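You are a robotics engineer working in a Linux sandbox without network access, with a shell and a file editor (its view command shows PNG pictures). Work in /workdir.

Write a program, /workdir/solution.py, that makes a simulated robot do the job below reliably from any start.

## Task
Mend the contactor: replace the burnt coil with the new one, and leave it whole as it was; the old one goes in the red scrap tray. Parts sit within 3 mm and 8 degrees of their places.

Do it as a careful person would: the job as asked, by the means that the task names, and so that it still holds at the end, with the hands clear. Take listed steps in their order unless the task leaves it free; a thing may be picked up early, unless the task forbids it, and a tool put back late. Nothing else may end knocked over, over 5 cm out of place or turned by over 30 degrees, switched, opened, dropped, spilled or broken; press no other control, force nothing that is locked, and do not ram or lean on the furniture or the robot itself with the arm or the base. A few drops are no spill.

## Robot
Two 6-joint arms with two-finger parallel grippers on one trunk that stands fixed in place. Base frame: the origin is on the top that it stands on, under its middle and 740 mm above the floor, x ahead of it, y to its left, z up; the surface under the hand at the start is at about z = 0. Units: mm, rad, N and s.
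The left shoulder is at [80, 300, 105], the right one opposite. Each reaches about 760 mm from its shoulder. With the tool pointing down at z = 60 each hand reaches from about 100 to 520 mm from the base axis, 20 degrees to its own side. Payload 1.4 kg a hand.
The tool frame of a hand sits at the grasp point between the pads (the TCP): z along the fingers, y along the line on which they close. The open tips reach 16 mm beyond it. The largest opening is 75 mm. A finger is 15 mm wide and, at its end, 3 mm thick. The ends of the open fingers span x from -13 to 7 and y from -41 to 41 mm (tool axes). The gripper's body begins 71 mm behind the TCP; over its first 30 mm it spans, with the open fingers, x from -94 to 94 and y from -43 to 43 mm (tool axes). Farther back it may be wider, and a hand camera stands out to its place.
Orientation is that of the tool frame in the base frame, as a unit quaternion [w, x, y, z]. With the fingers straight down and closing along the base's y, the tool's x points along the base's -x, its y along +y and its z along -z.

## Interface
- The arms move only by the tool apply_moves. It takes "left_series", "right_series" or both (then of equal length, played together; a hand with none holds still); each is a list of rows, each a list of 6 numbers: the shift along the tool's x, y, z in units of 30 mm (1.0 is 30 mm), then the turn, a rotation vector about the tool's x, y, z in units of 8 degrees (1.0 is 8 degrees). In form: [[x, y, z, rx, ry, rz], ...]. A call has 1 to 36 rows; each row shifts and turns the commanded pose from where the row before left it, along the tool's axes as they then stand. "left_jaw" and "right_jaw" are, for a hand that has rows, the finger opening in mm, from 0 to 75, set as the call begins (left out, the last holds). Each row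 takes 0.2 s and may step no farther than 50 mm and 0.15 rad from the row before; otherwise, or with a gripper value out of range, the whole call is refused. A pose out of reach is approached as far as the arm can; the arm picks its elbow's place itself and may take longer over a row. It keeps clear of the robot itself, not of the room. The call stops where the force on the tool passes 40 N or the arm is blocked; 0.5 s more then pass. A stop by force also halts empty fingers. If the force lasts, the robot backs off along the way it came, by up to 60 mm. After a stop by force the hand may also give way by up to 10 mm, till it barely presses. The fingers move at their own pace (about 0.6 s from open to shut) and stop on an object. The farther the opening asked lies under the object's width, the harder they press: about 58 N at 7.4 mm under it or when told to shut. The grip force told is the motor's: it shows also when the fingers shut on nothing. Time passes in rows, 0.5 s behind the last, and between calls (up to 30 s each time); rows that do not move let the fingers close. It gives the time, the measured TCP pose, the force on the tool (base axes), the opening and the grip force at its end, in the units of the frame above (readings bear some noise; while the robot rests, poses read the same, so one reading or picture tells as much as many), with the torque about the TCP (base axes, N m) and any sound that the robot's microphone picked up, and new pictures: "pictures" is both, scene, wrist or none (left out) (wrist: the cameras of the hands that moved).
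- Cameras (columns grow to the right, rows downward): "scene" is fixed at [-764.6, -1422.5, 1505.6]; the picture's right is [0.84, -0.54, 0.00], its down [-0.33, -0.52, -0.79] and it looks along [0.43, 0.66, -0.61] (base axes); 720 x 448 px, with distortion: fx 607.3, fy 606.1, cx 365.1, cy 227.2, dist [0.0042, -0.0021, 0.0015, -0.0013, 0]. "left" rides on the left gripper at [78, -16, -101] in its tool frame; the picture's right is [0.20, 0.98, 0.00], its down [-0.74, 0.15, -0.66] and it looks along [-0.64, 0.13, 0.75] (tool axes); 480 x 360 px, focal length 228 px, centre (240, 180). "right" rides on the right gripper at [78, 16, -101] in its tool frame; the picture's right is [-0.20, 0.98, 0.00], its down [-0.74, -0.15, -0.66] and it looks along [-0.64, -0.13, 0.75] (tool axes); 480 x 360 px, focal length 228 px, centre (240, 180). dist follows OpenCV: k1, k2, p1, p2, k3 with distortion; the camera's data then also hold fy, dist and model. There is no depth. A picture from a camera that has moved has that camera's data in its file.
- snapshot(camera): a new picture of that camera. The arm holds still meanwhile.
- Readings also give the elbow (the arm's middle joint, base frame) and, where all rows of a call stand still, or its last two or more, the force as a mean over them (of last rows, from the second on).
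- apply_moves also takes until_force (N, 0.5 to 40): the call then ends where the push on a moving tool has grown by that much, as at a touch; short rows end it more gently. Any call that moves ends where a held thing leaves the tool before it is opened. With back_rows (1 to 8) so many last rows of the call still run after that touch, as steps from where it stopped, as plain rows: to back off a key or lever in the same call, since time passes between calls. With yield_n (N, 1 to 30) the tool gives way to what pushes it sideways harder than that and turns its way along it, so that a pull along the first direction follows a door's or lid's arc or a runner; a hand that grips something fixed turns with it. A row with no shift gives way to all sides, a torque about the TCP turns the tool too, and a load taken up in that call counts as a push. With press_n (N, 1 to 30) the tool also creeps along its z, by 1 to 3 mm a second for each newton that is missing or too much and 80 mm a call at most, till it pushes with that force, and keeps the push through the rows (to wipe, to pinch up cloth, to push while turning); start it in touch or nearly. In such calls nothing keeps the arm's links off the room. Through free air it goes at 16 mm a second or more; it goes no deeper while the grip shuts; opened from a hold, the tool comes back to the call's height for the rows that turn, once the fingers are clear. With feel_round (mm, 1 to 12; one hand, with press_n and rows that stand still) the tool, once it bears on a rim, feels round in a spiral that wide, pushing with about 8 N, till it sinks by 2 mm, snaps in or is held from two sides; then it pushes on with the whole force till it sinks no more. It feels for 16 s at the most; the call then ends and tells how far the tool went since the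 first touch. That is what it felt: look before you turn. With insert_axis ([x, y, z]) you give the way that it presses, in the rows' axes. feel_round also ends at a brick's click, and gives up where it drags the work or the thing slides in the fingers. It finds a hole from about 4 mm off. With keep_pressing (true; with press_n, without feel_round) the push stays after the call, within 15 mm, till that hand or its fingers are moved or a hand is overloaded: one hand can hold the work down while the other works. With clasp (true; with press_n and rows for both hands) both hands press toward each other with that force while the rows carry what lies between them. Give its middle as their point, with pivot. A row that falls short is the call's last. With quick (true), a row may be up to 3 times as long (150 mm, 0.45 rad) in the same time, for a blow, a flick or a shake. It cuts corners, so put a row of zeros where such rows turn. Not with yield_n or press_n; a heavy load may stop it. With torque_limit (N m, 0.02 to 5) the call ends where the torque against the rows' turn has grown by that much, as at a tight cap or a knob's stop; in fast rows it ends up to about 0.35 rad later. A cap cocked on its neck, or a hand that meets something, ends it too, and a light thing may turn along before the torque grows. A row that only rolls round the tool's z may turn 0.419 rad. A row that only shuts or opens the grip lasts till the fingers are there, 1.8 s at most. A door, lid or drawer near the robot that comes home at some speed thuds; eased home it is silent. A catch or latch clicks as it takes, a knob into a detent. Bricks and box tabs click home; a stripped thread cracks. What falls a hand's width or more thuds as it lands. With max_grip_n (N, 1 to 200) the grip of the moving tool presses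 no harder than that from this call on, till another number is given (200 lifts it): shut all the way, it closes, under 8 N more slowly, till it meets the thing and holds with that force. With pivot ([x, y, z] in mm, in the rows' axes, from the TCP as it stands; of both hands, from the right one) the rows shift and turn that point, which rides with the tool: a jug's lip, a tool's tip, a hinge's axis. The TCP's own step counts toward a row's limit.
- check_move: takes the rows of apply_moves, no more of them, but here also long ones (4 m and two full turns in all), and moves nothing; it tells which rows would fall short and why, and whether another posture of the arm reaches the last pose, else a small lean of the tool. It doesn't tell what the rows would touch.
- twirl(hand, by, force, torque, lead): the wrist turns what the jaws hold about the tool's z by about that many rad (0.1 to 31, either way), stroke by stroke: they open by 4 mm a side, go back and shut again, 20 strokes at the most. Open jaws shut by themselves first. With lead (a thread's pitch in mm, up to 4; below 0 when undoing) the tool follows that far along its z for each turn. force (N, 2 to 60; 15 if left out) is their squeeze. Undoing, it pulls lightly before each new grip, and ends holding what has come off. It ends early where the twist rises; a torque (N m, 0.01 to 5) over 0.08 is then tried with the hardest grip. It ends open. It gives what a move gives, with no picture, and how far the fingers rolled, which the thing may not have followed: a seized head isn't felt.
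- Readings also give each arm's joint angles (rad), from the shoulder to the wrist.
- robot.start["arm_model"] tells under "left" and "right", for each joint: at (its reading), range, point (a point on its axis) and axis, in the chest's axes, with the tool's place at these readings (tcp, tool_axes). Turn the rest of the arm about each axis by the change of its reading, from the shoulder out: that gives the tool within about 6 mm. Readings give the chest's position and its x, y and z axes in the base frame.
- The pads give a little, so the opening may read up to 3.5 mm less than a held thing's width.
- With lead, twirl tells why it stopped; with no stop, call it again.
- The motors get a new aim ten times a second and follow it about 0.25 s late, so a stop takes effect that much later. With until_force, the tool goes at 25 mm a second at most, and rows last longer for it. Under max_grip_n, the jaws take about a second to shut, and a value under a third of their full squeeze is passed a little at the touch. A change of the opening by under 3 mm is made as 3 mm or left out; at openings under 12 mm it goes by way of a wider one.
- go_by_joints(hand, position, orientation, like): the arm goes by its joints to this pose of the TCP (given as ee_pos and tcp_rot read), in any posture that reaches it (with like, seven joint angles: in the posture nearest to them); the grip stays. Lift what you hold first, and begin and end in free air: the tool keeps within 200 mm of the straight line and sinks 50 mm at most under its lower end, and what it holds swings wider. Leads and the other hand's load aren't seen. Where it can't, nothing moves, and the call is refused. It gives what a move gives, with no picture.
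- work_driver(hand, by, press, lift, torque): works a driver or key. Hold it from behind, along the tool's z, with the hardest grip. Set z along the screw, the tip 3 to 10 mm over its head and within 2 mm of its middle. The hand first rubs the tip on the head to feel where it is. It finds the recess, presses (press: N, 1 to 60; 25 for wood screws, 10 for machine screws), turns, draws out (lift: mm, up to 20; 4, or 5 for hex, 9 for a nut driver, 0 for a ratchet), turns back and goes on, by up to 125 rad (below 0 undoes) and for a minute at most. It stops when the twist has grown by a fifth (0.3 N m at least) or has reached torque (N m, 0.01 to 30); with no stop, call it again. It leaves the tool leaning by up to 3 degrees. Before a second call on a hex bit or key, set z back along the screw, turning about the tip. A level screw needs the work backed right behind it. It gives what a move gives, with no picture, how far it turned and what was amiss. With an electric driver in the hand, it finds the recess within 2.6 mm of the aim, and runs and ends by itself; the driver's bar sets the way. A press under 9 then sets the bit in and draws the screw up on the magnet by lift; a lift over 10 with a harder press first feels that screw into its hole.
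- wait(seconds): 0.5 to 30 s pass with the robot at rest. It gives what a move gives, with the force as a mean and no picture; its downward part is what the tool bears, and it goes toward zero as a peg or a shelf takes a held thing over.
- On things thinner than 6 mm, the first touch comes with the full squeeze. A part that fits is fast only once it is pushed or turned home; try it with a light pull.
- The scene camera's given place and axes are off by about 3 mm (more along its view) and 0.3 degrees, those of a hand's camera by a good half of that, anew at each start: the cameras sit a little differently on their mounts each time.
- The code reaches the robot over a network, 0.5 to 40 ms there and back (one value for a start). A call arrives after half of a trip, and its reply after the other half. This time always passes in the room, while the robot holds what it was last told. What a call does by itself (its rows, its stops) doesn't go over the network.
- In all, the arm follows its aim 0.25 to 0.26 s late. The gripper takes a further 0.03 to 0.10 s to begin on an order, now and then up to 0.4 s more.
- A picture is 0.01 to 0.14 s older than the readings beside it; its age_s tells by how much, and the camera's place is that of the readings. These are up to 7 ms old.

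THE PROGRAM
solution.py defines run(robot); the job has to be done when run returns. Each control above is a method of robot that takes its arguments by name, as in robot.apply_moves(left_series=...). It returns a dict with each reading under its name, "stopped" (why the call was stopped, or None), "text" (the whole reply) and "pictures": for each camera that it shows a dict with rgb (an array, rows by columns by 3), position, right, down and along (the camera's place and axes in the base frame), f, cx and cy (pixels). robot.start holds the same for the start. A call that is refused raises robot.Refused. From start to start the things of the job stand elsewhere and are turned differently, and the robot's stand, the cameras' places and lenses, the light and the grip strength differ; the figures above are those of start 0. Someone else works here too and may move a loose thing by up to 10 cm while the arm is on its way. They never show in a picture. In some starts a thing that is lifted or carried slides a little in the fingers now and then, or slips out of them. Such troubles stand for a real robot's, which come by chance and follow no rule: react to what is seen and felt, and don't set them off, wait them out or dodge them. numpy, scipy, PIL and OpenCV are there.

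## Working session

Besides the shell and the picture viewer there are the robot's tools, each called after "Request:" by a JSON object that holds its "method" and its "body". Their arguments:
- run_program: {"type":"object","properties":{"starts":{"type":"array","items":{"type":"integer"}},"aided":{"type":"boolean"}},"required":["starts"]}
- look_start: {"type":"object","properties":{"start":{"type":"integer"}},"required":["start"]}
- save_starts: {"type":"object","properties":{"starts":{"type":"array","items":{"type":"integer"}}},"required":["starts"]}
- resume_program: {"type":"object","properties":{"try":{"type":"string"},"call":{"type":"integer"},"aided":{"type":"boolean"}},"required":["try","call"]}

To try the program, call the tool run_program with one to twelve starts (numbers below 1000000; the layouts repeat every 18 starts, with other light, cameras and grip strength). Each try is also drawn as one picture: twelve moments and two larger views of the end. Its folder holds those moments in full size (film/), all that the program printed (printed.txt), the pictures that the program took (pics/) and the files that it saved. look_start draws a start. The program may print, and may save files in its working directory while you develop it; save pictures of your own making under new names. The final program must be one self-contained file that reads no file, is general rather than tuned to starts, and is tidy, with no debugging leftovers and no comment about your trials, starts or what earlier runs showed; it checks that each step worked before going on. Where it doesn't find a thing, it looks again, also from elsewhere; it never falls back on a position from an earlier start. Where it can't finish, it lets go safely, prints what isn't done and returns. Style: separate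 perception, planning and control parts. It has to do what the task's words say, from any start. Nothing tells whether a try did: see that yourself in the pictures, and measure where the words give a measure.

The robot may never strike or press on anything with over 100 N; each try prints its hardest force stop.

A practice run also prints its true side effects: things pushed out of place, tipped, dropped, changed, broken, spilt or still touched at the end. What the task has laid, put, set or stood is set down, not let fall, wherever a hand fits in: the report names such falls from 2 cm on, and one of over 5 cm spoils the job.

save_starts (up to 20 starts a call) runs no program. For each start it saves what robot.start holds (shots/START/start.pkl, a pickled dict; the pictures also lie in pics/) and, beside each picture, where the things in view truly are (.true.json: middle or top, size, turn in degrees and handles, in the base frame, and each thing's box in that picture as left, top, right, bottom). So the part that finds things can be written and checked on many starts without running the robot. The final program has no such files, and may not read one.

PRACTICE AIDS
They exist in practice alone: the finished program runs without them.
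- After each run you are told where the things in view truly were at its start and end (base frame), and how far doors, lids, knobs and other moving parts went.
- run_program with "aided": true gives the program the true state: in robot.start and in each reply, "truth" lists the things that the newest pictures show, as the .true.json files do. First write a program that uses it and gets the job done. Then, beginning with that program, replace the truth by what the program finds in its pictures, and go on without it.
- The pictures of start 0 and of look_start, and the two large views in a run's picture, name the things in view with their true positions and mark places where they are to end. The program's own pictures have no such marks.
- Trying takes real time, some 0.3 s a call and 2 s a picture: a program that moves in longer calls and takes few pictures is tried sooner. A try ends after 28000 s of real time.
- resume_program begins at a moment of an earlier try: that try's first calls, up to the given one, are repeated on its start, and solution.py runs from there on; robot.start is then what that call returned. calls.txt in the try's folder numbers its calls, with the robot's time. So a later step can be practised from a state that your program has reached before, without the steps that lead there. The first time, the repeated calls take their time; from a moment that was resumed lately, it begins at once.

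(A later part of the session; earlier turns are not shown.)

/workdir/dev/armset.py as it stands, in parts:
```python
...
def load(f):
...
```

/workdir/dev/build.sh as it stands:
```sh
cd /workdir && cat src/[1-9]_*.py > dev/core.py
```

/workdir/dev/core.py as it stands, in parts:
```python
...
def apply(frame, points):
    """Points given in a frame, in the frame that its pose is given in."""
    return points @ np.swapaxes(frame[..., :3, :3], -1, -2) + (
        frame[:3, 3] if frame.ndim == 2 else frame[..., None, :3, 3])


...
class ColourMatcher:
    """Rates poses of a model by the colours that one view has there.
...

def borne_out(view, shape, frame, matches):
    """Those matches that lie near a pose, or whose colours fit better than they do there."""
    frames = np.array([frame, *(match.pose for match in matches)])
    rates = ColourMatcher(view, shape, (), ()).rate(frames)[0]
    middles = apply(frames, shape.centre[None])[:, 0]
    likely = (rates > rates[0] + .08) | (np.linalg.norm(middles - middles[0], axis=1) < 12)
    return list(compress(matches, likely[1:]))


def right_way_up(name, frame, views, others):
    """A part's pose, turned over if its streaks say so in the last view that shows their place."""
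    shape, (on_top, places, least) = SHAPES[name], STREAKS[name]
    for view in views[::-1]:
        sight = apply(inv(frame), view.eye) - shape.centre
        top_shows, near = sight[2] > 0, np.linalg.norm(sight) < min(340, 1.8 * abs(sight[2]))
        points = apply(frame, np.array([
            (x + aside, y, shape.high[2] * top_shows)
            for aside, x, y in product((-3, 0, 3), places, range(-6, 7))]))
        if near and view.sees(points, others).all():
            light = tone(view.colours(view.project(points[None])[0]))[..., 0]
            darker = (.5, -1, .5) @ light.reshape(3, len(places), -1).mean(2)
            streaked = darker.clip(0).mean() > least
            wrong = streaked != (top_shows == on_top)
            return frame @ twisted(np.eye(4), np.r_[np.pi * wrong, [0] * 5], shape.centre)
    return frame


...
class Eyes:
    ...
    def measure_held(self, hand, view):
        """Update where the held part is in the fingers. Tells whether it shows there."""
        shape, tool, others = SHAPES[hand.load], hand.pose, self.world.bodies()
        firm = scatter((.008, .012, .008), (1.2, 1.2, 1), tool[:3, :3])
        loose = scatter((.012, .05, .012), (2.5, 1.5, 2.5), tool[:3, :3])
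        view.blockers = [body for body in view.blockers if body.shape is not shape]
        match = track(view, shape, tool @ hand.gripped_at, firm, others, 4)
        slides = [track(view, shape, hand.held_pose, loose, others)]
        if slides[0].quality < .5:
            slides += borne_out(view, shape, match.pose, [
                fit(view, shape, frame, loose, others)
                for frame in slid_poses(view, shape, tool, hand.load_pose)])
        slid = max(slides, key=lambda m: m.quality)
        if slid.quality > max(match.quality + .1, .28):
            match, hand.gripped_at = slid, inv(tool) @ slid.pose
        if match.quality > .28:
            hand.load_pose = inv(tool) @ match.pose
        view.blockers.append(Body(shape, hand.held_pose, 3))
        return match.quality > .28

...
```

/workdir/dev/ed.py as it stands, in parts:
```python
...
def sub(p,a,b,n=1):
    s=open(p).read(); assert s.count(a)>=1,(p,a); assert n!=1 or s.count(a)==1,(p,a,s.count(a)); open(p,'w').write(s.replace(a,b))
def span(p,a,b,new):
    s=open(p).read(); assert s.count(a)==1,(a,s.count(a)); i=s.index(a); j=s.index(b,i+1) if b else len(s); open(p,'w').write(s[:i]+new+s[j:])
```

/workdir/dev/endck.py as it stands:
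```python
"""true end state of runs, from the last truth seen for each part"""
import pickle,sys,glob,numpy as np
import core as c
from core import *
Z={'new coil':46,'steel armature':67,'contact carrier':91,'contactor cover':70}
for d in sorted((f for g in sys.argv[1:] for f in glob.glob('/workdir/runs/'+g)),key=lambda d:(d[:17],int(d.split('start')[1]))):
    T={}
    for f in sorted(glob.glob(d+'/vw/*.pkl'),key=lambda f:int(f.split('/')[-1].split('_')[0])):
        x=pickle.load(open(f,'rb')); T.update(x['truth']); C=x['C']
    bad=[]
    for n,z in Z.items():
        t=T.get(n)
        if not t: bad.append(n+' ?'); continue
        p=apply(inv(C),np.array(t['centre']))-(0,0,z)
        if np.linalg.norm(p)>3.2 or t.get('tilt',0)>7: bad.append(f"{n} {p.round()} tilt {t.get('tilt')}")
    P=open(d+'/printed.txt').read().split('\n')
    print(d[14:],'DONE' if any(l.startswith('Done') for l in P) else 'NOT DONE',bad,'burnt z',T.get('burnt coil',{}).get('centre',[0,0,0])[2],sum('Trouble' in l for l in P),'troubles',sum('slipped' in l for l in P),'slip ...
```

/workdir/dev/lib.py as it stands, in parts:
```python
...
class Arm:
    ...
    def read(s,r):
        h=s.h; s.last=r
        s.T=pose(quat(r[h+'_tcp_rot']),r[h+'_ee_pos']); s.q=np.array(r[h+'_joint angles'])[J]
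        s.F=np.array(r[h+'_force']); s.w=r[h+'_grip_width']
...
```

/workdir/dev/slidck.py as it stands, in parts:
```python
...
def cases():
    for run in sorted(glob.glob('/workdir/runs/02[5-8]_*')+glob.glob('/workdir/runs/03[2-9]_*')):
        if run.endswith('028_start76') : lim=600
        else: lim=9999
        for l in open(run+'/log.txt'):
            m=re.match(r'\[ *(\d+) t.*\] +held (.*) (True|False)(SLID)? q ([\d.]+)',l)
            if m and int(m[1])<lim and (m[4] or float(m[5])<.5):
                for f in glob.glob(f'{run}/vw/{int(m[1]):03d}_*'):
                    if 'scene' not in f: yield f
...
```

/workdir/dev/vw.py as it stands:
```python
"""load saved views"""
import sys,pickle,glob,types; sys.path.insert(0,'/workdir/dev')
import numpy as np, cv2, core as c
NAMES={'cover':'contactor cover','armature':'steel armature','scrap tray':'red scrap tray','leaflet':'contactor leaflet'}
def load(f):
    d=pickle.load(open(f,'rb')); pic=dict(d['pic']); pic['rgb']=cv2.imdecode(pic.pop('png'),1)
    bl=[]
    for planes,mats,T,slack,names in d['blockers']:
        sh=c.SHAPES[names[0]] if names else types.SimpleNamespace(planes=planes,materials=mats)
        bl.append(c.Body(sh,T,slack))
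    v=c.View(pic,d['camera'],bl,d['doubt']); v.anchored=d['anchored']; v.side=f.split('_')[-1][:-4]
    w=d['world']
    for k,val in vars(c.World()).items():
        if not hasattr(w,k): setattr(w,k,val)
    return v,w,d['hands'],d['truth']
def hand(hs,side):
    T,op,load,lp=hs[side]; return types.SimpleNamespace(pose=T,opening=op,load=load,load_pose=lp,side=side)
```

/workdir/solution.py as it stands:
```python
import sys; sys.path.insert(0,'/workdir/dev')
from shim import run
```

```bash
cd /workdir/dev; export OMP_NUM_THREADS=1 OPENBLAS_NUM_THREADS=1; tail -n 5 /tmp/s0.log; tail -n 5 /tmp/s1.log; cat > t.py <<'E'
import pickle,numpy as np,core as c
np.set_printoptions(precision=2,suppress=True,linewidth=200)
D=pickle.load(open('/tmp/slid0.pkl','rb'))+pickle.load(open('/tmp/slid1.pkl','rb')); D.sort(key=lambda d:d['f'])
print(len(D))
def decide(d,rule):
    q,n,rate=d['q'],d['n'],d['rate'][0]; sh=c.SHAPES[d['name']]
    mid=c.apply(d['rel'],sh.centre[None])[:,0]; dist=np.linalg.norm(mid-mid[0],axis=1)
    ok=(rate>rate[0]+.08)|(dist<12); ok[1]=True
    if rule=='ev': ok[2:]&=(q*n>q[0]*n[0])[2:]
    if rule=='ev2': ok[2:]&=((q*n>q[0]*n[0])|(dist<12))[2:]
    if rule=='ev3': ok[2:]&=(q*n>1.2*q[0]*n[0])[2:]
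    ok[0]=False
    i=np.where(ok,q,-1).argmax()
    return i if q[i]>max(q[0]+.1,.28) else 0
for d in D:
    r=[decide(d,k) for k in ('old','ev','ev2','ev3')]
    e=np.linalg.norm(d['err'],axis=1)
    if any(r) or e[0]>e.min()+6 and e[0]>9 and d['anch']:
        print(d['f'].split('runs/')[1][:-4],d['name'][:8],'A' if d['anch'] else '-',f"firm q{d['q'][0]:.2f} n{d['n'][0]:.0f} r{d['rate'][0][0]:.2f} e{e[0]:.0f} |",' | '.join(f"#{i} q{d['q'][i]:.2f} n{d['n'][i]:.0f} r{d['rate'][0][i]:.2f} e{e[i]:.0f}" if k==0 or i!=r[0] else '=' for k,i in enumerate(r)))
E
python t.py
```

```text
FileNotFoundError: [Errno 2] No such file or directory: '/workdir/runs/034_start126/log.txt'

real	0m0.531s
user	0m0.435s
sys	0m0.054s
FileNotFoundError: [Errno 2] No such file or directory: '/workdir/runs/034_start126/log.txt'

real	0m0.535s
user	0m0.457s
sys	0m0.048s
95
025_start0/vw/114_right burnt co A firm q0.30 n207 r1.47 e2 | #57 q0.49 n205 r1.52 e2 | = | = | =
025_start15/vw/304_right cover A firm q0.19 n514 r0.40 e35 | #58 q0.70 n426 r1.52 e2 | = | = | =
025_start15/vw/307_right cover A firm q0.33 n448 r1.22 e15 | #64 q0.70 n426 r1.52 e2 | = | = | =
025_start15/vw/310_right cover A firm q0.36 n441 r0.89 e15 | #60 q0.86 n431 r1.76 e3 | = | = | =
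025_start15/vw/315_right cover A firm q0.39 n440 r0.91 e16 | #55 q0.86 n428 r1.74 e3 | = | = | =
025_start15/vw/319_right cover - firm q0.36 n442 r1.09 e17 | #70 q0.70 n430 r1.61 e9 | = | = | =
025_start20/vw/033_left cover A firm q0.32 n537 r1.38 e4 | #57 q0.62 n518 r1.80 e1 | = | = | =
025_start29/vw/039_right cover A firm q0.25 n504 r1.32 e9 | #65 q0.63 n477 r1.66 e2 | = | = | =
025_start29/vw/140_right new coil A firm q0.25 n301 r0.18 e21 | #62 q0.51 n285 r1.47 e0 | = | = | =
025_start6/vw/342_left cover A firm q0.30 n540 r1.34 e2 | #65 q0.61 n548 r1.53 e2 | = | = | =
026_start22/vw/179_right armature - firm q0.32 n103 r1.02 e8 | #69 q0.46 n111 r0.83 e6 | = | = | =
026_start22/vw/208_left armature A firm q0.30 n137 r0.25 e2 | #66 q0.51 n135 r0.26 e2 | = | = | =
026_start22/vw/421_right armature A firm q0.39 n109 r1.20 e3 | #59 q0.54 n103 r1.28 e3 | = | = | =
026_start22/vw/474_right armature A firm q0.25 n102 r0.89 e6 | #70 q0.50 n100 r0.85 e3 | = | = | =
026_start22/vw/513_right armature A firm q0.27 n95 r0.87 e8 | #69 q0.49 n99 r0.90 e4 | = | = | =
026_start22/vw/748_left cover A firm q0.23 n522 r1.52 e3 | #53 q0.54 n508 r1.59 e2 | = | = | =
026_start27/vw/036_left cover - firm q0.14 n549 r0.84 e33 | #70 q0.67 n446 r1.54 e4 | = | = | =
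026_start31/vw/142_left armature A firm q0.39 n159 r1.09 e2 | #66 q0.60 n140 r1.44 e3 | = | = | =
026_start34/vw/314_right burnt co A firm q0.27 n170 r0.96 e17 | #65 q0.38 n149 r2.12 e2 | = | = | =
026_start43/vw/249_left armature - firm q0.28 n147 r0.37 e3 | #14 q0.43 n154 r0.54 e5 | = | = | =
027_start58/vw/255_right new coil - firm q0.19 n301 r0.21 e3 | #67 q0.48 n297 r1.43 e20 | = | = | =
027_start58/vw/403_left cover A firm q0.17 n518 r1.51 e2 | #63 q0.73 n501 r1.55 e2 | = | = | =
027_start59/vw/280_right cover - firm q0.21 n520 r0.74 e23 | #68 q0.59 n453 r1.65 e5 | = | = | =
027_start65/vw/300_right cover A firm q0.17 n543 r1.16 e6 | #58 q0.62 n570 r1.18 e4 | = | = | =
027_start70/vw/086_right contact  A firm q0.10 n220 r0.35 e8 | #64 q0.30 n167 r2.10 e34 | = | = | =
027_start70/vw/089_right contact  A firm q0.28 n167 r1.93 e35 | #1 q0.40 n155 r1.84 e37 | = | = | =
027_start70/vw/116_right contact  A firm q0.41 n153 r1.80 e60 | #64 q0.53 n133 r1.88 e57 | = | = | #0 q0.41 n153 r1.80 e60
027_start70/vw/459_left cover A firm q0.20 n393 r0.46 e23 | #0 q0.20 n393 r0.46 e23 | = | = | =
027_start71/vw/280_right cover - firm q0.14 n543 r0.47 e24 | #62 q0.55 n443 r1.65 e3 | = | = | =
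028_start73/vw/133_right armature A firm q0.28 n158 r-0.01 e3 | #60 q0.56 n123 r0.40 e2 | = | = | =
028_start74/vw/034_left cover A firm q0.25 n528 r0.75 e20 | #56 q0.54 n451 r0.96 e2 | = | = | =
028_start74/vw/240_left cover A firm q0.36 n550 r1.28 e3 | #59 q0.59 n521 r1.53 e3 | = | = | =
028_start75/vw/261_left cover - firm q0.19 n535 r0.95 e10 | #52 q0.50 n547 r1.38 e2 | = | = | =
028_start76/vw/124_right armature A firm q0.29 n173 r0.70 e4 | #63 q0.51 n121 r0.91 e2 | = | = | =
028_start76/vw/207_right new coil A firm q0.23 n328 r0.42 e18 | #62 q0.57 n270 r1.55 e11 | = | = | =
032_start101/vw/176_right new coil - firm q0.21 n311 r0.16 e27 | #30 q0.74 n283 r1.50 e3 | = | = | =
032_start88/vw/030_right cover A firm q0.29 n527 r1.23 e9 | #53 q0.60 n472 r1.60 e2 | = | = | =
032_start88/vw/107_right burnt co A firm q0.28 n217 r0.58 e23 | #28 q0.58 n197 r1.92 e1 | = | = | =
032_start91/vw/487_left contact  A firm q0.21 n247 r0.54 e3 | #63 q0.68 n189 r1.34 e1 | = | = | =
032_start94/vw/035_left cover - firm q0.39 n524 r1.40 e2 | #64 q0.60 n523 r1.22 e2 | = | = | =
032_start97/vw/263_left armature A firm q0.47 n100 r1.60 e1 | #64 q0.60 n103 r1.58 e1 | = | = | =
032_start97/vw/327_left cover A firm q0.26 n540 r1.24 e28 | #59 q0.65 n439 r1.54 e2 | = | = | =
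033_start109/vw/084_left armature A firm q0.40 n98 r1.35 e15 | #66 q0.75 n101 r1.54 e1 | = | = | =
033_start110/vw/116_right burnt co A firm q0.34 n206 r1.81 e3 | #1 q0.45 n210 r1.62 e4 | = | = | =
033_start112/vw/149_right new coil A firm q0.36 n312 r0.96 e10 | #62 q0.55 n295 r1.26 e14 | = | = | =
033_start113/vw/108_right armature A firm q0.40 n123 r1.16 e11 | #0 q0.40 n123 r1.16 e11 | = | = | =
033_start119/vw/219_right armature - firm q0.50 n164 r1.46 e9 | #67 q0.61 n112 r1.58 e10 | #0 q0.50 n164 r1.46 e9 | = | #0 q0.50 n164 r1.46 e9
```

```bash
cd /workdir/dev; export OMP_NUM_THREADS=1 OPENBLAS_NUM_THREADS=1; sed -i "s/03\[2-9\]_\*/03[235-9]_*/" slidck.py; (time python slidck.py 0) > /tmp/s0.log 2>&1 & (time python slidck.py 1) > /tmp/s1.log 2>&1; wait; tail -n 5 /tmp/s0.log; tail -n 5 /tmp/s1.log; python t.py | grep -v "= | = | =$"; python t.py | grep "^03[5-7]"
```

```text
127

real	4m29.733s
user	4m22.216s
sys	0m4.195s
137

real	4m43.234s
user	4m34.122s
sys	0m4.666s
264
027_start58/vw/175_right armature A firm q0.46 n159 r1.59 e1 | #35 q0.57 n112 r1.75 e6 | #0 q0.46 n159 r1.59 e1 | = | #0 q0.46 n159 r1.59 e1
027_start70/vw/116_right contact  A firm q0.41 n153 r1.80 e60 | #64 q0.53 n133 r1.88 e57 | = | = | #0 q0.41 n153 r1.80 e60
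033_start119/vw/219_right armature - firm q0.50 n164 r1.46 e9 | #67 q0.61 n112 r1.58 e10 | #0 q0.50 n164 r1.46 e9 | = | #0 q0.50 n164 r1.46 e9
035_start128/vw/032_left cover A firm q0.50 n534 r1.10 e1 | #66 q0.60 n530 r1.36 e1 | = | = | #0 q0.50 n534 r1.10 e1
037_start154/vw/154_left new coil A firm q0.47 n305 r0.79 e1 | #58 q0.59 n168 r1.33 e18 | #0 q0.47 n305 r0.79 e1 | #0 q0.47 n305 r0.79 e1 | #0 q0.47 n305 r0.79 e1
035_start128/vw/032_left cover A firm q0.50 n534 r1.10 e1 | #66 q0.60 n530 r1.36 e1 | = | = | #0 q0.50 n534 r1.10 e1
035_start128/vw/235_left cover A firm q0.37 n517 r1.41 e2 | #66 q0.57 n508 r1.43 e1 | = | = | =
035_start128/vw/249_left cover A firm q0.37 n502 r1.36 e4 | #52 q0.65 n488 r1.45 e1 | = | = | =
035_start132/vw/033_left cover A firm q0.29 n547 r0.79 e3 | #56 q0.50 n490 r1.40 e11 | = | = | =
035_start133/vw/169_left armature - firm q0.29 n104 r1.41 e9 | #5 q0.51 n111 r1.62 e9 | = | = | =
036_start155/vw/113_right burnt co - firm q0.30 n212 r1.43 e5 | #14 q0.45 n207 r1.73 e3 | = | = | =
036_start155/vw/138_right new coil - firm q0.19 n309 r0.23 e25 | #18 q0.56 n288 r1.36 e4 | = | = | =
037_start148/vw/148_right new coil A firm q0.25 n299 r0.38 e7 | #61 q0.54 n285 r1.06 e11 | = | = | =
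037_start153/vw/246_left cover - firm q0.23 n538 r0.75 e28 | #20 q0.63 n424 r1.64 e3 | = | = | =
037_start154/vw/154_left new coil A firm q0.47 n305 r0.79 e1 | #58 q0.59 n168 r1.33 e18 | #0 q0.47 n305 r0.79 e1 | #0 q0.47 n305 r0.79 e1 | #0 q0.47 n305 r0.79 e1
```

```bash
cd /workdir/dev; export OMP_NUM_THREADS=1 OPENBLAS_NUM_THREADS=1; cat > t3.py <<'E'
from ed import *
span(P,"def borne_out(","def right_way_up(",'''def borne_out(view, shape, first, rivals):
    """Those rivals of a match that fit more edges and, if they lie far from it, the colours better."""
    frames = np.array([match.pose for match in (first, *rivals)])
    edges = np.array([match.quality * match.support for match in (first, *rivals)])
    rates = ColourMatcher(view, shape, (), ()).rate(frames)[0]
    middles = apply(frames, shape.centre[None])[:, 0]
    near = np.linalg.norm(middles - middles[0], axis=1) < 12
    return list(compress(rivals, ((edges > edges[0]) & (near | (rates > rates[0] + .08)))[1:]))


''')
sub(P,"borne_out(view, shape, match.pose, [","borne_out(view, shape, match, [")
sub(P,"""Those rivals of a match that fit more edges and, if they lie far from it, the colours better.""","""Those rivals of a match that fit more edges and, if far from it, the colours better too.""")
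E
cat ed.py; python t3.py && sh build.sh && python unused.py && awk 'length>100' core.py; diff core.py core_037.py; cd ..; grep "held new coil" runs/037_start148/log.txt runs/033_start112/log.txt | cut -c1-240; grep "held cover" runs/035_start132/log.txt | head -3| cut -c1-240
```

```text
G,P,L,C,J=['/workdir/src/'+n for n in ('1_geometry.py','2_perception.py','3_planning.py','4_control.py','5_job.py')]
H='/workdir/dev/hooks.py'
def sub(p,a,b,n=1):
    s=open(p).read(); assert s.count(a)>=1,(p,a); assert n!=1 or s.count(a)==1,(p,a,s.count(a)); open(p,'w').write(s.replace(a,b))
def span(p,a,b,new):
    s=open(p).read(); assert s.count(a)==1,(a,s.count(a)); i=s.index(a); j=s.index(b,i+1) if b else len(s); open(p,'w').write(s[:i]+new+s[j:])
def run
1075,1078c1075,1077
< def borne_out(view, shape, first, rivals):
<     """Those rivals of a match that fit more edges and, if far from it, the colours better too."""
<     frames = np.array([match.pose for match in (first, *rivals)])
<     edges = np.array([match.quality * match.support for match in (first, *rivals)])
---
> def borne_out(view, shape, frame, matches):
>     """Those matches that lie near a pose, or whose colours fit better than they do there."""
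>     frames = np.array([frame, *(match.pose for match in matches)])
1081,1082c1080,1081
<     near = np.linalg.norm(middles - middles[0], axis=1) < 12
<     return list(compress(rivals, ((edges > edges[0]) & (near | (rates > rates[0] + .08)))[1:]))
---
>     likely = (rates > rates[0] + .08) | (np.linalg.norm(middles - middles[0], axis=1) < 12)
>     return list(compress(matches, likely[1:]))
1403c1402
<             slides += borne_out(view, shape, match, [
---
>             slides += borne_out(view, shape, match.pose, [
runs/037_start148/log.txt:[148 t 280.7]      held new coil TrueSLID q 0.25 n 297 change [-1.18 -0.15  0.63] [ 1.45  0.24 -8.28] rel [ 22.65 172.38  17.15] [-1.36  0.93 62.48] ERR [ 6.7 -0.2 -8.8] yaw 0.5
runs/037_start148/log.txt:[150 t 287.4]        held new coil True q 0.50 n 287 change [ 0.06  0.04 -0.07] [-0.19 -0.34 -0.4 ] rel [-6.11  1.58 85.25] [1.12 0.49 0.18] ERR [ 1.   0.3 -0.7] yaw 0.2
runs/037_start148/log.txt:[152 t 291.8]        held new coil True q 0.49 n 288 change [ 0.07 -0.01 -0.01] [-0.07 -0.02  0.07] rel [-1.68 -0.15 79.59] [-0.01  0.25  0.16] ERR [ 0.4  0.9 -0.3] yaw 0.2
runs/037_start148/log.txt:[155 t 297.6]        held new coil True q 0.47 n 288 change [ 0.   -0.11  0.01] [-0.14 -0.02  0.35] rel [-1.28 -0.49 57.78] [ 0.11 -0.14  0.11] ERR [-0.3  0.5  0.8] yaw 0.1
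runs/037_start148/log.txt:[157 t 301.1]        held new coil True q 0.48 n 289 change [ 0.01  0.05 -0.02] [ 0.06 -0.02 -0.02] rel [-0.31 -0.4  57.6 ] [-0.01 -0.4   0.13] ERR [-0.4  0.6  0.7] yaw 0.1
runs/037_start148/log.txt:[162 t 309.7]        held new coil True q 0.63 n 253 change [ 0.    0.09 -0.01] [ 0.09 -0.    0.11] rel [ 0.04  0.67 31.78] [0.06 0.07 0.09] ERR [ 0.1 -0.3  0.8] yaw 0.1
runs/033_start112/log.txt:[149 t 293.9]      held new coil TrueSLID q 0.38 n 316 change [-0.08  0.3   0.31] [ 1.52  1.21 -7.38] rel [ 26.27 170.05  14.71] [-0.68  0.75 61.96] ERR [  9.3  -0.7 -10.2] yaw -0.0
runs/033_start112/log.txt:[152 t 302.6]        held new coil True q 0.52 n 297 change [ 0.27  0.41 -0.09] [-0.02 -0.42 -0.09] rel [-7.88  0.78 84.9 ] [0.93 0.76 0.4 ] ERR [ 0.3  0.5 -0. ] yaw -0.6
runs/033_start112/log.txt:[154 t 305.3]        held new coil True q 0.50 n 296 change [-0.01 -0.62  0.07] [-0.3   0.04  0.68] rel [-1.25 -0.28 80.37] [ 0.2  -0.37  0.36] ERR [-0.3  0.7  0.4] yaw -0.6
runs/033_start112/log.txt:[157 t 309.9]        held new coil True q 0.52 n 296 change [-0.02  0.38 -0.07] [ 0.18 -0.04 -0.29] rel [ 2.11 -1.56 56.68] [ 0.18  0.05 -0.25] ERR [0.1 0.4 0.7] yaw -0.3
runs/033_start112/log.txt:[159 t 311.9]        held new coil True q 0.51 n 296 change [ 0.01 -0.03  0.03] [ 0.06 -0.02  0.06] rel [ 0.53  0.03 57.73] [ 0.43 -0.06  0.16] ERR [-0.5  0.9  1.8] yaw 0.2
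runs/033_start112/log.txt:[164 t 318.9]        held new coil True q 0.59 n 260 change [-0.05 -0.06  0.01] [ 0.14  0.   -0.17] rel [-0.44 -0.61 31.75] [-0.19  0.26 -0.19] ERR [-0.4  0.4  0.8] yaw -0.2
[ 33 t  65.9]      held cover TrueSLID q 0.32 n 535 change [ 0.23  1.16 -0.24] [12.28 -1.14 -1.07] rel [  9.5   -0.8  123.57] [ 0.4   1.52 -0.37] ERR [10.7 -0.1 -1.4] yaw -0.4
[ 35 t  78.5]      held cover True q 0.57 n 490 change [-0.03  0.02 -0.01] [ 0.01 -0.01 -0.  ] rel [ 52.88 300.11  28.52] [0.02 0.92 1.13] ERR [ 3.6  3.1 -1.4] yaw 0.1
[242 t 452.0]      held cover True q 0.56 n 551 change [ 0.08  0.1  -0.11] [-0.09 -1.99  0.14] rel [ 26.77 207.1   25.51] [0.76 0.47 4.67] ERR [ 1.2 -0.5 -0.5] yaw 0.7
```

```bash
cd /workdir/dev; cp core.py core_038.py; df -h /workdir | tail -n 1
```

```text
/dev/vda        252G  9.6G   72G  12% /
```

Request:
{"method": "run_program", "body": {"starts": [154,163,164,165,166,167,168,169,170,171,172,173], "aided": true}}

```text
start 154: the program ran to its end; ended at 489 s after 268 calls; force stops 0; side effects: none; picture: runs/038_start154/film.png
truly, at the start (base frame, mm): new coil middle [280.0, 196.0, 15.0], turned 151.0 degrees; contact carrier middle [300.0, 50.0, 91.0], turned -90.0 degrees; contactor cover middle [300.0, 50.0, 70.0], turned -90.0 degrees; red scrap tray middle [320.0, -220.0, 20.0], turned -90.0 degrees; contactor leaflet middle [557.0, 70.0, 133.0], turned -94.0 degrees; parts box middle [620.0, -420.0, 25.0], turned -96.0 degrees
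truly, at the end (base frame, mm): contact carrier middle [301.0, 50.0, 91.0], turned -90.0 degrees; contactor cover middle [300.0, 50.0, 70.0], turned -90.0 degrees; burnt coil middle [317.0, -221.0, 18.0], turned -1.0 degrees; red scrap tray top [320.0, -220.0, 3.0], turned -90.0 degrees; red scrap tray middle [320.0, -220.0, 20.0], turned -90.0 degrees; parts box middle [620.0, -420.0, 25.0], turned -96.0 degrees
Done: the contactor is whole with its new coil, the burnt one is in the scrap tray.
calls 268 time 489 cpu 112

start 163: the program ran to its end; ended at 647 s after 348 calls; force stops 0; side effects: none; picture: runs/038_start163/film.png
truly, at the start (base frame, mm): new coil middle [299.0, 238.0, 15.0], turned -8.0 degrees; contact carrier middle [300.0, 50.0, 91.0], turned -90.0 degrees; contactor cover middle [300.0, 50.0, 70.0], turned -90.0 degrees; red scrap tray middle [320.0, -220.0, 20.0], turned -90.0 degrees; contactor leaflet middle [544.0, 97.0, 133.0], turned -91.0 degrees; parts box middle [620.0, -420.0, 25.0], turned -96.0 degrees
truly, at the end (base frame, mm): contact carrier middle [300.0, 50.0, 91.0], turned -90.0 degrees; contactor cover middle [300.0, 50.0, 70.0], turned -90.0 degrees; burnt coil middle [323.0, -220.0, 18.0], turned -1.0 degrees; red scrap tray top [320.0, -220.0, 3.0], turned -90.0 degrees; red scrap tray middle [320.0, -220.0, 20.0], turned -90.0 degrees; parts box middle [620.0, -420.0, 25.0], turned -96.0 degrees
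Trouble: the new coil slipped out of the fingers.
Trouble: the contact carrier does not show where it should.
Done: the contactor is whole with its new coil, the burnt one is in the scrap tray.
calls 348 time 647 cpu 161

start 164: the program ran to its end; ended at 479 s after 270 calls; force stops 0; side effects: none; picture: runs/038_start164/film.png
truly, at the start (base frame, mm): new coil middle [165.0, 163.0, 15.0], turned 65.0 degrees; contact carrier middle [350.0, 100.0, 91.0], turned -90.0 degrees; contactor cover middle [350.0, 100.0, 70.0], turned -90.0 degrees; red scrap tray top [370.0, -170.0, 3.0], turned -90.0 degrees; red scrap tray middle [370.0, -170.0, 20.0], turned -90.0 degrees; contactor leaflet middle [580.0, 220.0, 133.0], turned -96.0 degrees; parts box middle [670.0, -370.0, 25.0], turned -96.0 degrees
truly, at the end (base frame, mm): contact carrier middle [350.0, 100.0, 91.0], turned -90.0 degrees; contactor cover middle [350.0, 100.0, 70.0], turned -90.0 degrees; burnt coil middle [369.0, -169.0, 18.0], turned 0.0 degrees; red scrap tray top [370.0, -170.0, 3.0], turned -90.0 degrees; red scrap tray middle [370.0, -170.0, 20.0], turned -90.0 degrees; contactor leaflet middle [580.0, 220.0, 133.0], turned -96.0 degrees
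Done: the contactor is whole with its new coil, the burnt one is in the scrap tray.
calls 270 time 479 cpu 107

start 165: the program ran to its end; ended at 496 s after 275 calls; force stops 0; side effects: none; picture: runs/038_start165/film.png
truly, at the start (base frame, mm): new coil middle [231.0, 180.0, 15.0], turned -43.0 degrees; contact carrier middle [300.0, 50.0, 91.0], turned -90.0 degrees; contactor cover middle [300.0, 50.0, 70.0], turned -90.0 degrees; red scrap tray top [320.0, -220.0, 3.0], turned -90.0 degrees; red scrap tray middle [320.0, -220.0, 20.0], turned -90.0 degrees; parts box middle [620.0, -420.0, 25.0], turned -96.0 degrees; contactor leaflet middle [535.0, -32.0, 133.0], turned -86.0 degrees
truly, at the end (base frame, mm): contact carrier middle [301.0, 50.0, 91.0], turned -90.0 degrees; contactor cover middle [300.0, 50.0, 70.0], turned -90.0 degrees; burnt coil middle [322.0, -220.0, 18.0], turned 0.0 degrees; red scrap tray top [320.0, -220.0, 3.0], turned -90.0 degrees; red scrap tray middle [320.0, -220.0, 20.0], turned -90.0 degrees; parts box middle [620.0, -420.0, 25.0], turned -96.0 degrees
Done: the contactor is whole with its new coil, the burnt one is in the scrap tray.
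calls 275 time 496 cpu 108

start 166: the program ran to its end; ended at 528 s after 289 calls; force stops 0; side effects: none; picture: runs/038_start166/film.png
truly, at the start (base frame, mm): new coil middle [272.0, 71.0, 15.0], turned 152.0 degrees; contactor cover middle [250.0, -100.0, 70.0], turned -90.0 degrees; red scrap tray top [270.0, -370.0, 3.0], turned -90.0 degrees; red scrap tray middle [270.0, -370.0, 20.0], turned -90.0 degrees; contactor leaflet middle [497.0, -126.0, 133.0], turned -89.0 degrees; parts box middle [570.0, -570.0, 25.0], turned -96.0 degrees
truly, at the end (base frame, mm): contact carrier middle [250.0, -100.0, 91.0], turned -89.0 degrees; contactor cover middle [250.0, -100.0, 70.0], turned -91.0 degrees; burnt coil middle [270.0, -370.0, 18.0], turned -179.0 degrees; red scrap tray top [270.0, -370.0, 3.0], turned -90.0 degrees; red scrap tray middle [270.0, -370.0, 20.0], turned -90.0 degrees; contactor leaflet middle [497.0, -126.0, 133.0], turned -89.0 degrees; parts box middle [570.0, -570.0, 25.0], turned -96.0 degrees
Done: the contactor is whole with its new coil, the burnt one is in the scrap tray.
calls 289 time 528 cpu 139

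start 167: the program ran to its end; ended at 459 s after 260 calls; force stops 0; side effects: none; picture: runs/038_start167/film.png
truly, at the start (base frame, mm): new coil middle [231.0, -16.0, 15.0], turned 168.0 degrees; contact carrier middle [300.0, -150.0, 91.0], turned -90.0 degrees; contactor cover middle [300.0, -150.0, 70.0], turned -90.0 degrees; red scrap tray top [320.0, -420.0, 3.0], turned -90.0 degrees; red scrap tray middle [320.0, -420.0, 20.0], turned -90.0 degrees; contactor leaflet middle [529.0, -67.0, 133.0], turned -84.0 degrees; parts box middle [620.0, -620.0, 25.0], turned -96.0 degrees
truly, at the end (base frame, mm): new coil middle [300.0, -149.0, 46.0], turned 90.0 degrees; contact carrier middle [300.0, -150.0, 91.0], turned -90.0 degrees; contactor cover middle [300.0, -150.0, 70.0], turned -90.0 degrees; burnt coil middle [320.0, -422.0, 18.0], turned 180.0 degrees; red scrap tray top [320.0, -420.0, 3.0], turned -90.0 degrees; red scrap tray middle [320.0, -420.0, 20.0], turned -90.0 degrees
Done: the contactor is whole with its new coil, the burnt one is in the scrap tray.
calls 260 time 459 cpu 106

start 168: the program ran to its end; ended at 481 s after 271 calls; force stops 0; side effects: none; picture: runs/038_start168/film.png
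truly, at the start (base frame, mm): new coil middle [230.0, 217.0, 15.0], turned -135.0 degrees; contactor cover middle [300.0, 50.0, 70.0], turned -90.0 degrees; red scrap tray top [320.0, -220.0, 3.0], turned -90.0 degrees; red scrap tray middle [320.0, -220.0, 20.0], turned -90.0 degrees; parts box middle [620.0, -420.0, 25.0], turned -96.0 degrees; contactor leaflet middle [543.0, 8.0, 133.0], turned -84.0 degrees
truly, at the end (base frame, mm): contact carrier middle [301.0, 50.0, 91.0], turned -90.0 degrees; contactor cover middle [300.0, 50.0, 70.0], turned -90.0 degrees; burnt coil middle [320.0, -219.0, 18.0], turned 0.0 degrees; red scrap tray top [320.0, -220.0, 3.0], turned -90.0 degrees; red scrap tray middle [320.0, -220.0, 20.0], turned -90.0 degrees; parts box middle [620.0, -420.0, 25.0], turned -96.0 degrees
Done: the contactor is whole with its new coil, the burnt one is in the scrap tray.
calls 271 time 481 cpu 106

start 169: the program ran to its end; ended at 479 s after 263 calls; force stops 0; side effects: none; picture: runs/038_start169/film.png
truly, at the start (base frame, mm): new coil middle [20.0, 88.0, 15.0], turned -23.0 degrees; contactor cover middle [200.0, -50.0, 70.0], turned -90.0 degrees; red scrap tray top [220.0, -320.0, 3.0], turned -90.0 degrees; red scrap tray middle [220.0, -320.0, 20.0], turned -90.0 degrees; contactor leaflet middle [461.0, -98.0, 133.0], turned -93.0 degrees; parts box middle [520.0, -520.0, 25.0], turned -96.0 degrees; spray bottle middle [730.0, 50.0, 255.0], turned 90.0 degrees; duct cover middle [820.0, 300.0, 123.0], turned 90.0 degrees
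truly, at the end (base frame, mm): new coil middle [201.0, -50.0, 46.0], turned 90.0 degrees; steel armature middle [201.0, -50.0, 67.0], turned -90.0 degrees; contact carrier middle [201.0, -49.0, 91.0], turned -90.0 degrees; contactor cover middle [200.0, -50.0, 70.0], turned -90.0 degrees; burnt coil middle [221.0, -322.0, 18.0], turned -180.0 degrees; red scrap tray top [220.0, -320.0, 3.0], turned -90.0 degrees; red scrap tray middle [220.0, -320.0, 20.0], turned -90.0 degrees; parts box middle [520.0, -520.0, 25.0], turned -96.0 degrees; contactor leaflet middle [461.0, -98.0, 133.0], turned -93.0 degrees
Done: the contactor is whole with its new coil, the burnt one is in the scrap tray.
calls 263 time 480 cpu 102

start 170: the program ran to its end; ended at 438 s after 249 calls; force stops 0; side effects: none; picture: runs/038_start170/film.png
truly, at the start (base frame, mm): new coil middle [114.0, -54.0, 15.0], turned 103.0 degrees; contact carrier middle [247.0, -106.0, 91.0], turned -45.0 degrees; contactor cover middle [247.0, -106.0, 70.0], turned -45.0 degrees; red scrap tray top [453.0, -283.0, 3.0], turned -45.0 degrees; red scrap tray middle [453.0, -283.0, 20.0], turned -45.0 degrees; spray bottle middle [552.0, 339.0, 255.0], turned 135.0 degrees; duct cover middle [438.0, 580.0, 123.0], turned 135.0 degrees; contactor leaflet middle [467.0, 36.0, 133.0], turned -43.0 degrees; spray bottle trigger middle [577.0, 313.0, 345.0], turned to -0.0 degrees (shut 0.0, open 20.0); parts box middle [806.0, -212.0, 25.0], turned -51.0 degrees
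truly, at the end (base frame, mm): new coil middle [247.0, -107.0, 46.0], turned 135.0 degrees; contact carrier middle [247.0, -106.0, 91.0], turned -45.0 degrees; contactor cover middle [247.0, -106.0, 70.0], turned -45.0 degrees; burnt coil middle [451.0, -286.0, 18.0], turned -135.0 degrees; red scrap tray top [453.0, -283.0, 3.0], turned -45.0 degrees; spray bottle middle [552.0, 339.0, 255.0], turned 135.0 degrees; red scrap tray middle [453.0, -283.0, 20.0], turned -45.0 degrees; spray bottle trigger middle [577.0, 313.0, 345.0], turned to -0.0 degrees (shut 0.0, open 20.0)
truly, parts that move: spray bottle trigger turns from 0 (shut) to 20 (open) degrees: -0 at the start, -0 to -0 on the way, -0 at the end
Done: the contactor is whole with its new coil, the burnt one is in the scrap tray.
calls 249 time 438 cpu 108

start 171: the program ran to its end; ended at 476 s after 264 calls; force stops 0; side effects: none; picture: runs/038_start171/film.png
truly, at the start (base frame, mm): new coil middle [295.0, 204.0, 15.0], turned -98.0 degrees; contact carrier middle [300.0, 50.0, 91.0], turned -90.0 degrees; contactor cover middle [300.0, 50.0, 70.0], turned -90.0 degrees; red scrap tray top [320.0, -220.0, 3.0], turned -90.0 degrees; red scrap tray middle [320.0, -220.0, 20.0], turned -90.0 degrees; contactor leaflet middle [543.0, 134.0, 133.0], turned -97.0 degrees; parts box middle [620.0, -420.0, 25.0], turned -96.0 degrees
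truly, at the end (base frame, mm): contact carrier middle [301.0, 51.0, 91.0], turned -90.0 degrees; contactor cover middle [300.0, 50.0, 70.0], turned -90.0 degrees; burnt coil middle [322.0, -220.0, 18.0], turned -1.0 degrees; red scrap tray top [320.0, -220.0, 3.0], turned -90.0 degrees; red scrap tray middle [320.0, -220.0, 20.0], turned -90.0 degrees; contactor leaflet middle [543.0, 134.0, 133.0], turned -97.0 degrees; parts box middle [620.0, -420.0, 25.0], turned -96.0 degrees
Done: the contactor is whole with its new coil, the burnt one is in the scrap tray.
calls 264 time 476 cpu 109

start 172: the program ran to its end; ended at 480 s after 273 calls; force stops 0; side effects: none; picture: runs/038_start172/film.png
truly, at the start (base frame, mm): new coil middle [280.0, 196.0, 15.0], turned 151.0 degrees; contactor cover middle [300.0, 50.0, 70.0], turned -90.0 degrees; red scrap tray top [320.0, -220.0, 3.0], turned -90.0 degrees; red scrap tray middle [320.0, -220.0, 20.0], turned -90.0 degrees; contactor leaflet middle [557.0, 70.0, 133.0], turned -94.0 degrees; parts box middle [620.0, -420.0, 25.0], turned -96.0 degrees
truly, at the end (base frame, mm): contact carrier middle [300.0, 50.0, 91.0], turned -90.0 degrees; contactor cover middle [300.0, 50.0, 70.0], turned -90.0 degrees; burnt coil middle [320.0, -221.0, 18.0], turned -3.0 degrees; red scrap tray top [320.0, -220.0, 3.0], turned -90.0 degrees; red scrap tray middle [320.0, -220.0, 20.0], turned -90.0 degrees
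Done: the contactor is whole with its new coil, the burnt one is in the scrap tray.
calls 273 time 480 cpu 106

start 173: the program ran to its end; ended at 545 s after 301 calls; force stops 0; side effects: none; picture: runs/038_start173/film.png
truly, at the start (base frame, mm): new coil middle [302.0, 33.0, 15.0], turned 118.0 degrees; contactor cover middle [200.0, -200.0, 70.0], turned -90.0 degrees; red scrap tray top [220.0, -470.0, 3.0], turned -90.0 degrees; contactor leaflet middle [455.0, -173.0, 133.0], turned -91.0 degrees; red scrap tray middle [220.0, -470.0, 20.0], turned -90.0 degrees; parts box middle [520.0, -670.0, 25.0], turned -96.0 degrees; duct cover middle [820.0, 150.0, 123.0], turned 90.0 degrees
truly, at the end (base frame, mm): new coil middle [200.0, -200.0, 46.0], turned 90.0 degrees; contactor cover middle [200.0, -200.0, 70.0], turned -90.0 degrees; burnt coil middle [219.0, -472.0, 18.0], turned -180.0 degrees; red scrap tray top [220.0, -470.0, 3.0], turned -90.0 degrees; red scrap tray middle [220.0, -470.0, 20.0], turned -90.0 degrees; contactor leaflet middle [455.0, -173.0, 133.0], turned -91.0 degrees; parts box middle [520.0, -670.0, 25.0], turned -96.0 degrees
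Done: the contactor is whole with its new coil, the burnt one is in the scrap tray.
calls 301 time 545 cpu 134
```

```bash
cd /workdir && cmp dev/core.py dev/core_038.py && cp dev/core.py solution.py && cmp dev/core.py solution.py && wc -l solution.py && grep -nE "open\(|np\.load|imread|pickle|truth|os\.|sys\.|imwrite|\.save" solution.py; sed -n 1,60p solution.py; python -c "import ast;ast.parse(open('solution.py').read());print('ok')"
```

```text
2580 solution.py
"""Mend the contactor: swap its burnt coil for the new one and scrap the burnt one.

Things are found by matching their models to pictures, and the same pictures
correct the arms' readings. The file has five parts: geometry and models,
perception, planning, control, and the job. Units are mm, rad and N; a pose is
a 4 x 4 matrix, in the base frame unless another is named.
"""
from collections import namedtuple
from contextlib import suppress
from copy import copy
from functools import cached_property, lru_cache
from itertools import compress, product

import cv2
import numpy as np
from scipy.spatial import ConvexHull, cKDTree
from scipy.spatial.transform import Rotation


class Trouble(Exception):
    """A step did not work out. The weight tells how much of the job's patience that costs."""

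    def __init__(self, message, weight=1):
        super().__init__(message)
        self.weight = weight


# =============================================================================
# Geometry and models
# =============================================================================

def rot(vector):
    """Rotation matrices of rotation vectors."""
    return Rotation.from_rotvec(vector).as_matrix()


def rotvec(matrix):
    """Rotation vectors of rotation matrices."""
    return Rotation.from_matrix(matrix).as_rotvec()


def pose(rotation, position):
    """Poses from rotation matrices and positions."""
    out = np.zeros(np.shape(rotation)[:-2] + (4, 4))
    out[..., :3, :3], out[..., :3, 3], out[..., 3, 3] = rotation, position, 1
    return out


def pose_from_axes(axes, position):
    """The pose whose x, y and z lie nearest to three rounded axes."""
    u, _, v = np.linalg.svd(np.transpose(axes))
    return pose(u @ v, position)


def upright(x=0, y=0, z=0, yaw=0):
    """The poses of things that stand upright."""
    *position, yaw = np.broadcast_arrays(x, y, z, yaw)
    turns = rot(np.outer(yaw, (0, 0, 1))).reshape(yaw.shape + (3, 3))
    return pose(turns, np.stack(position, -1))

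ok
```

```bash
cd /workdir && python endck.py '038*' 2>&1 | tail -30; grep -nE "#.*(start [0-9]|trial|tries|earlier run|try [0-9])" solution.py
```

```text
python3.13: can't open file '/workdir/endck.py': [Errno 2] No such file or directory
```

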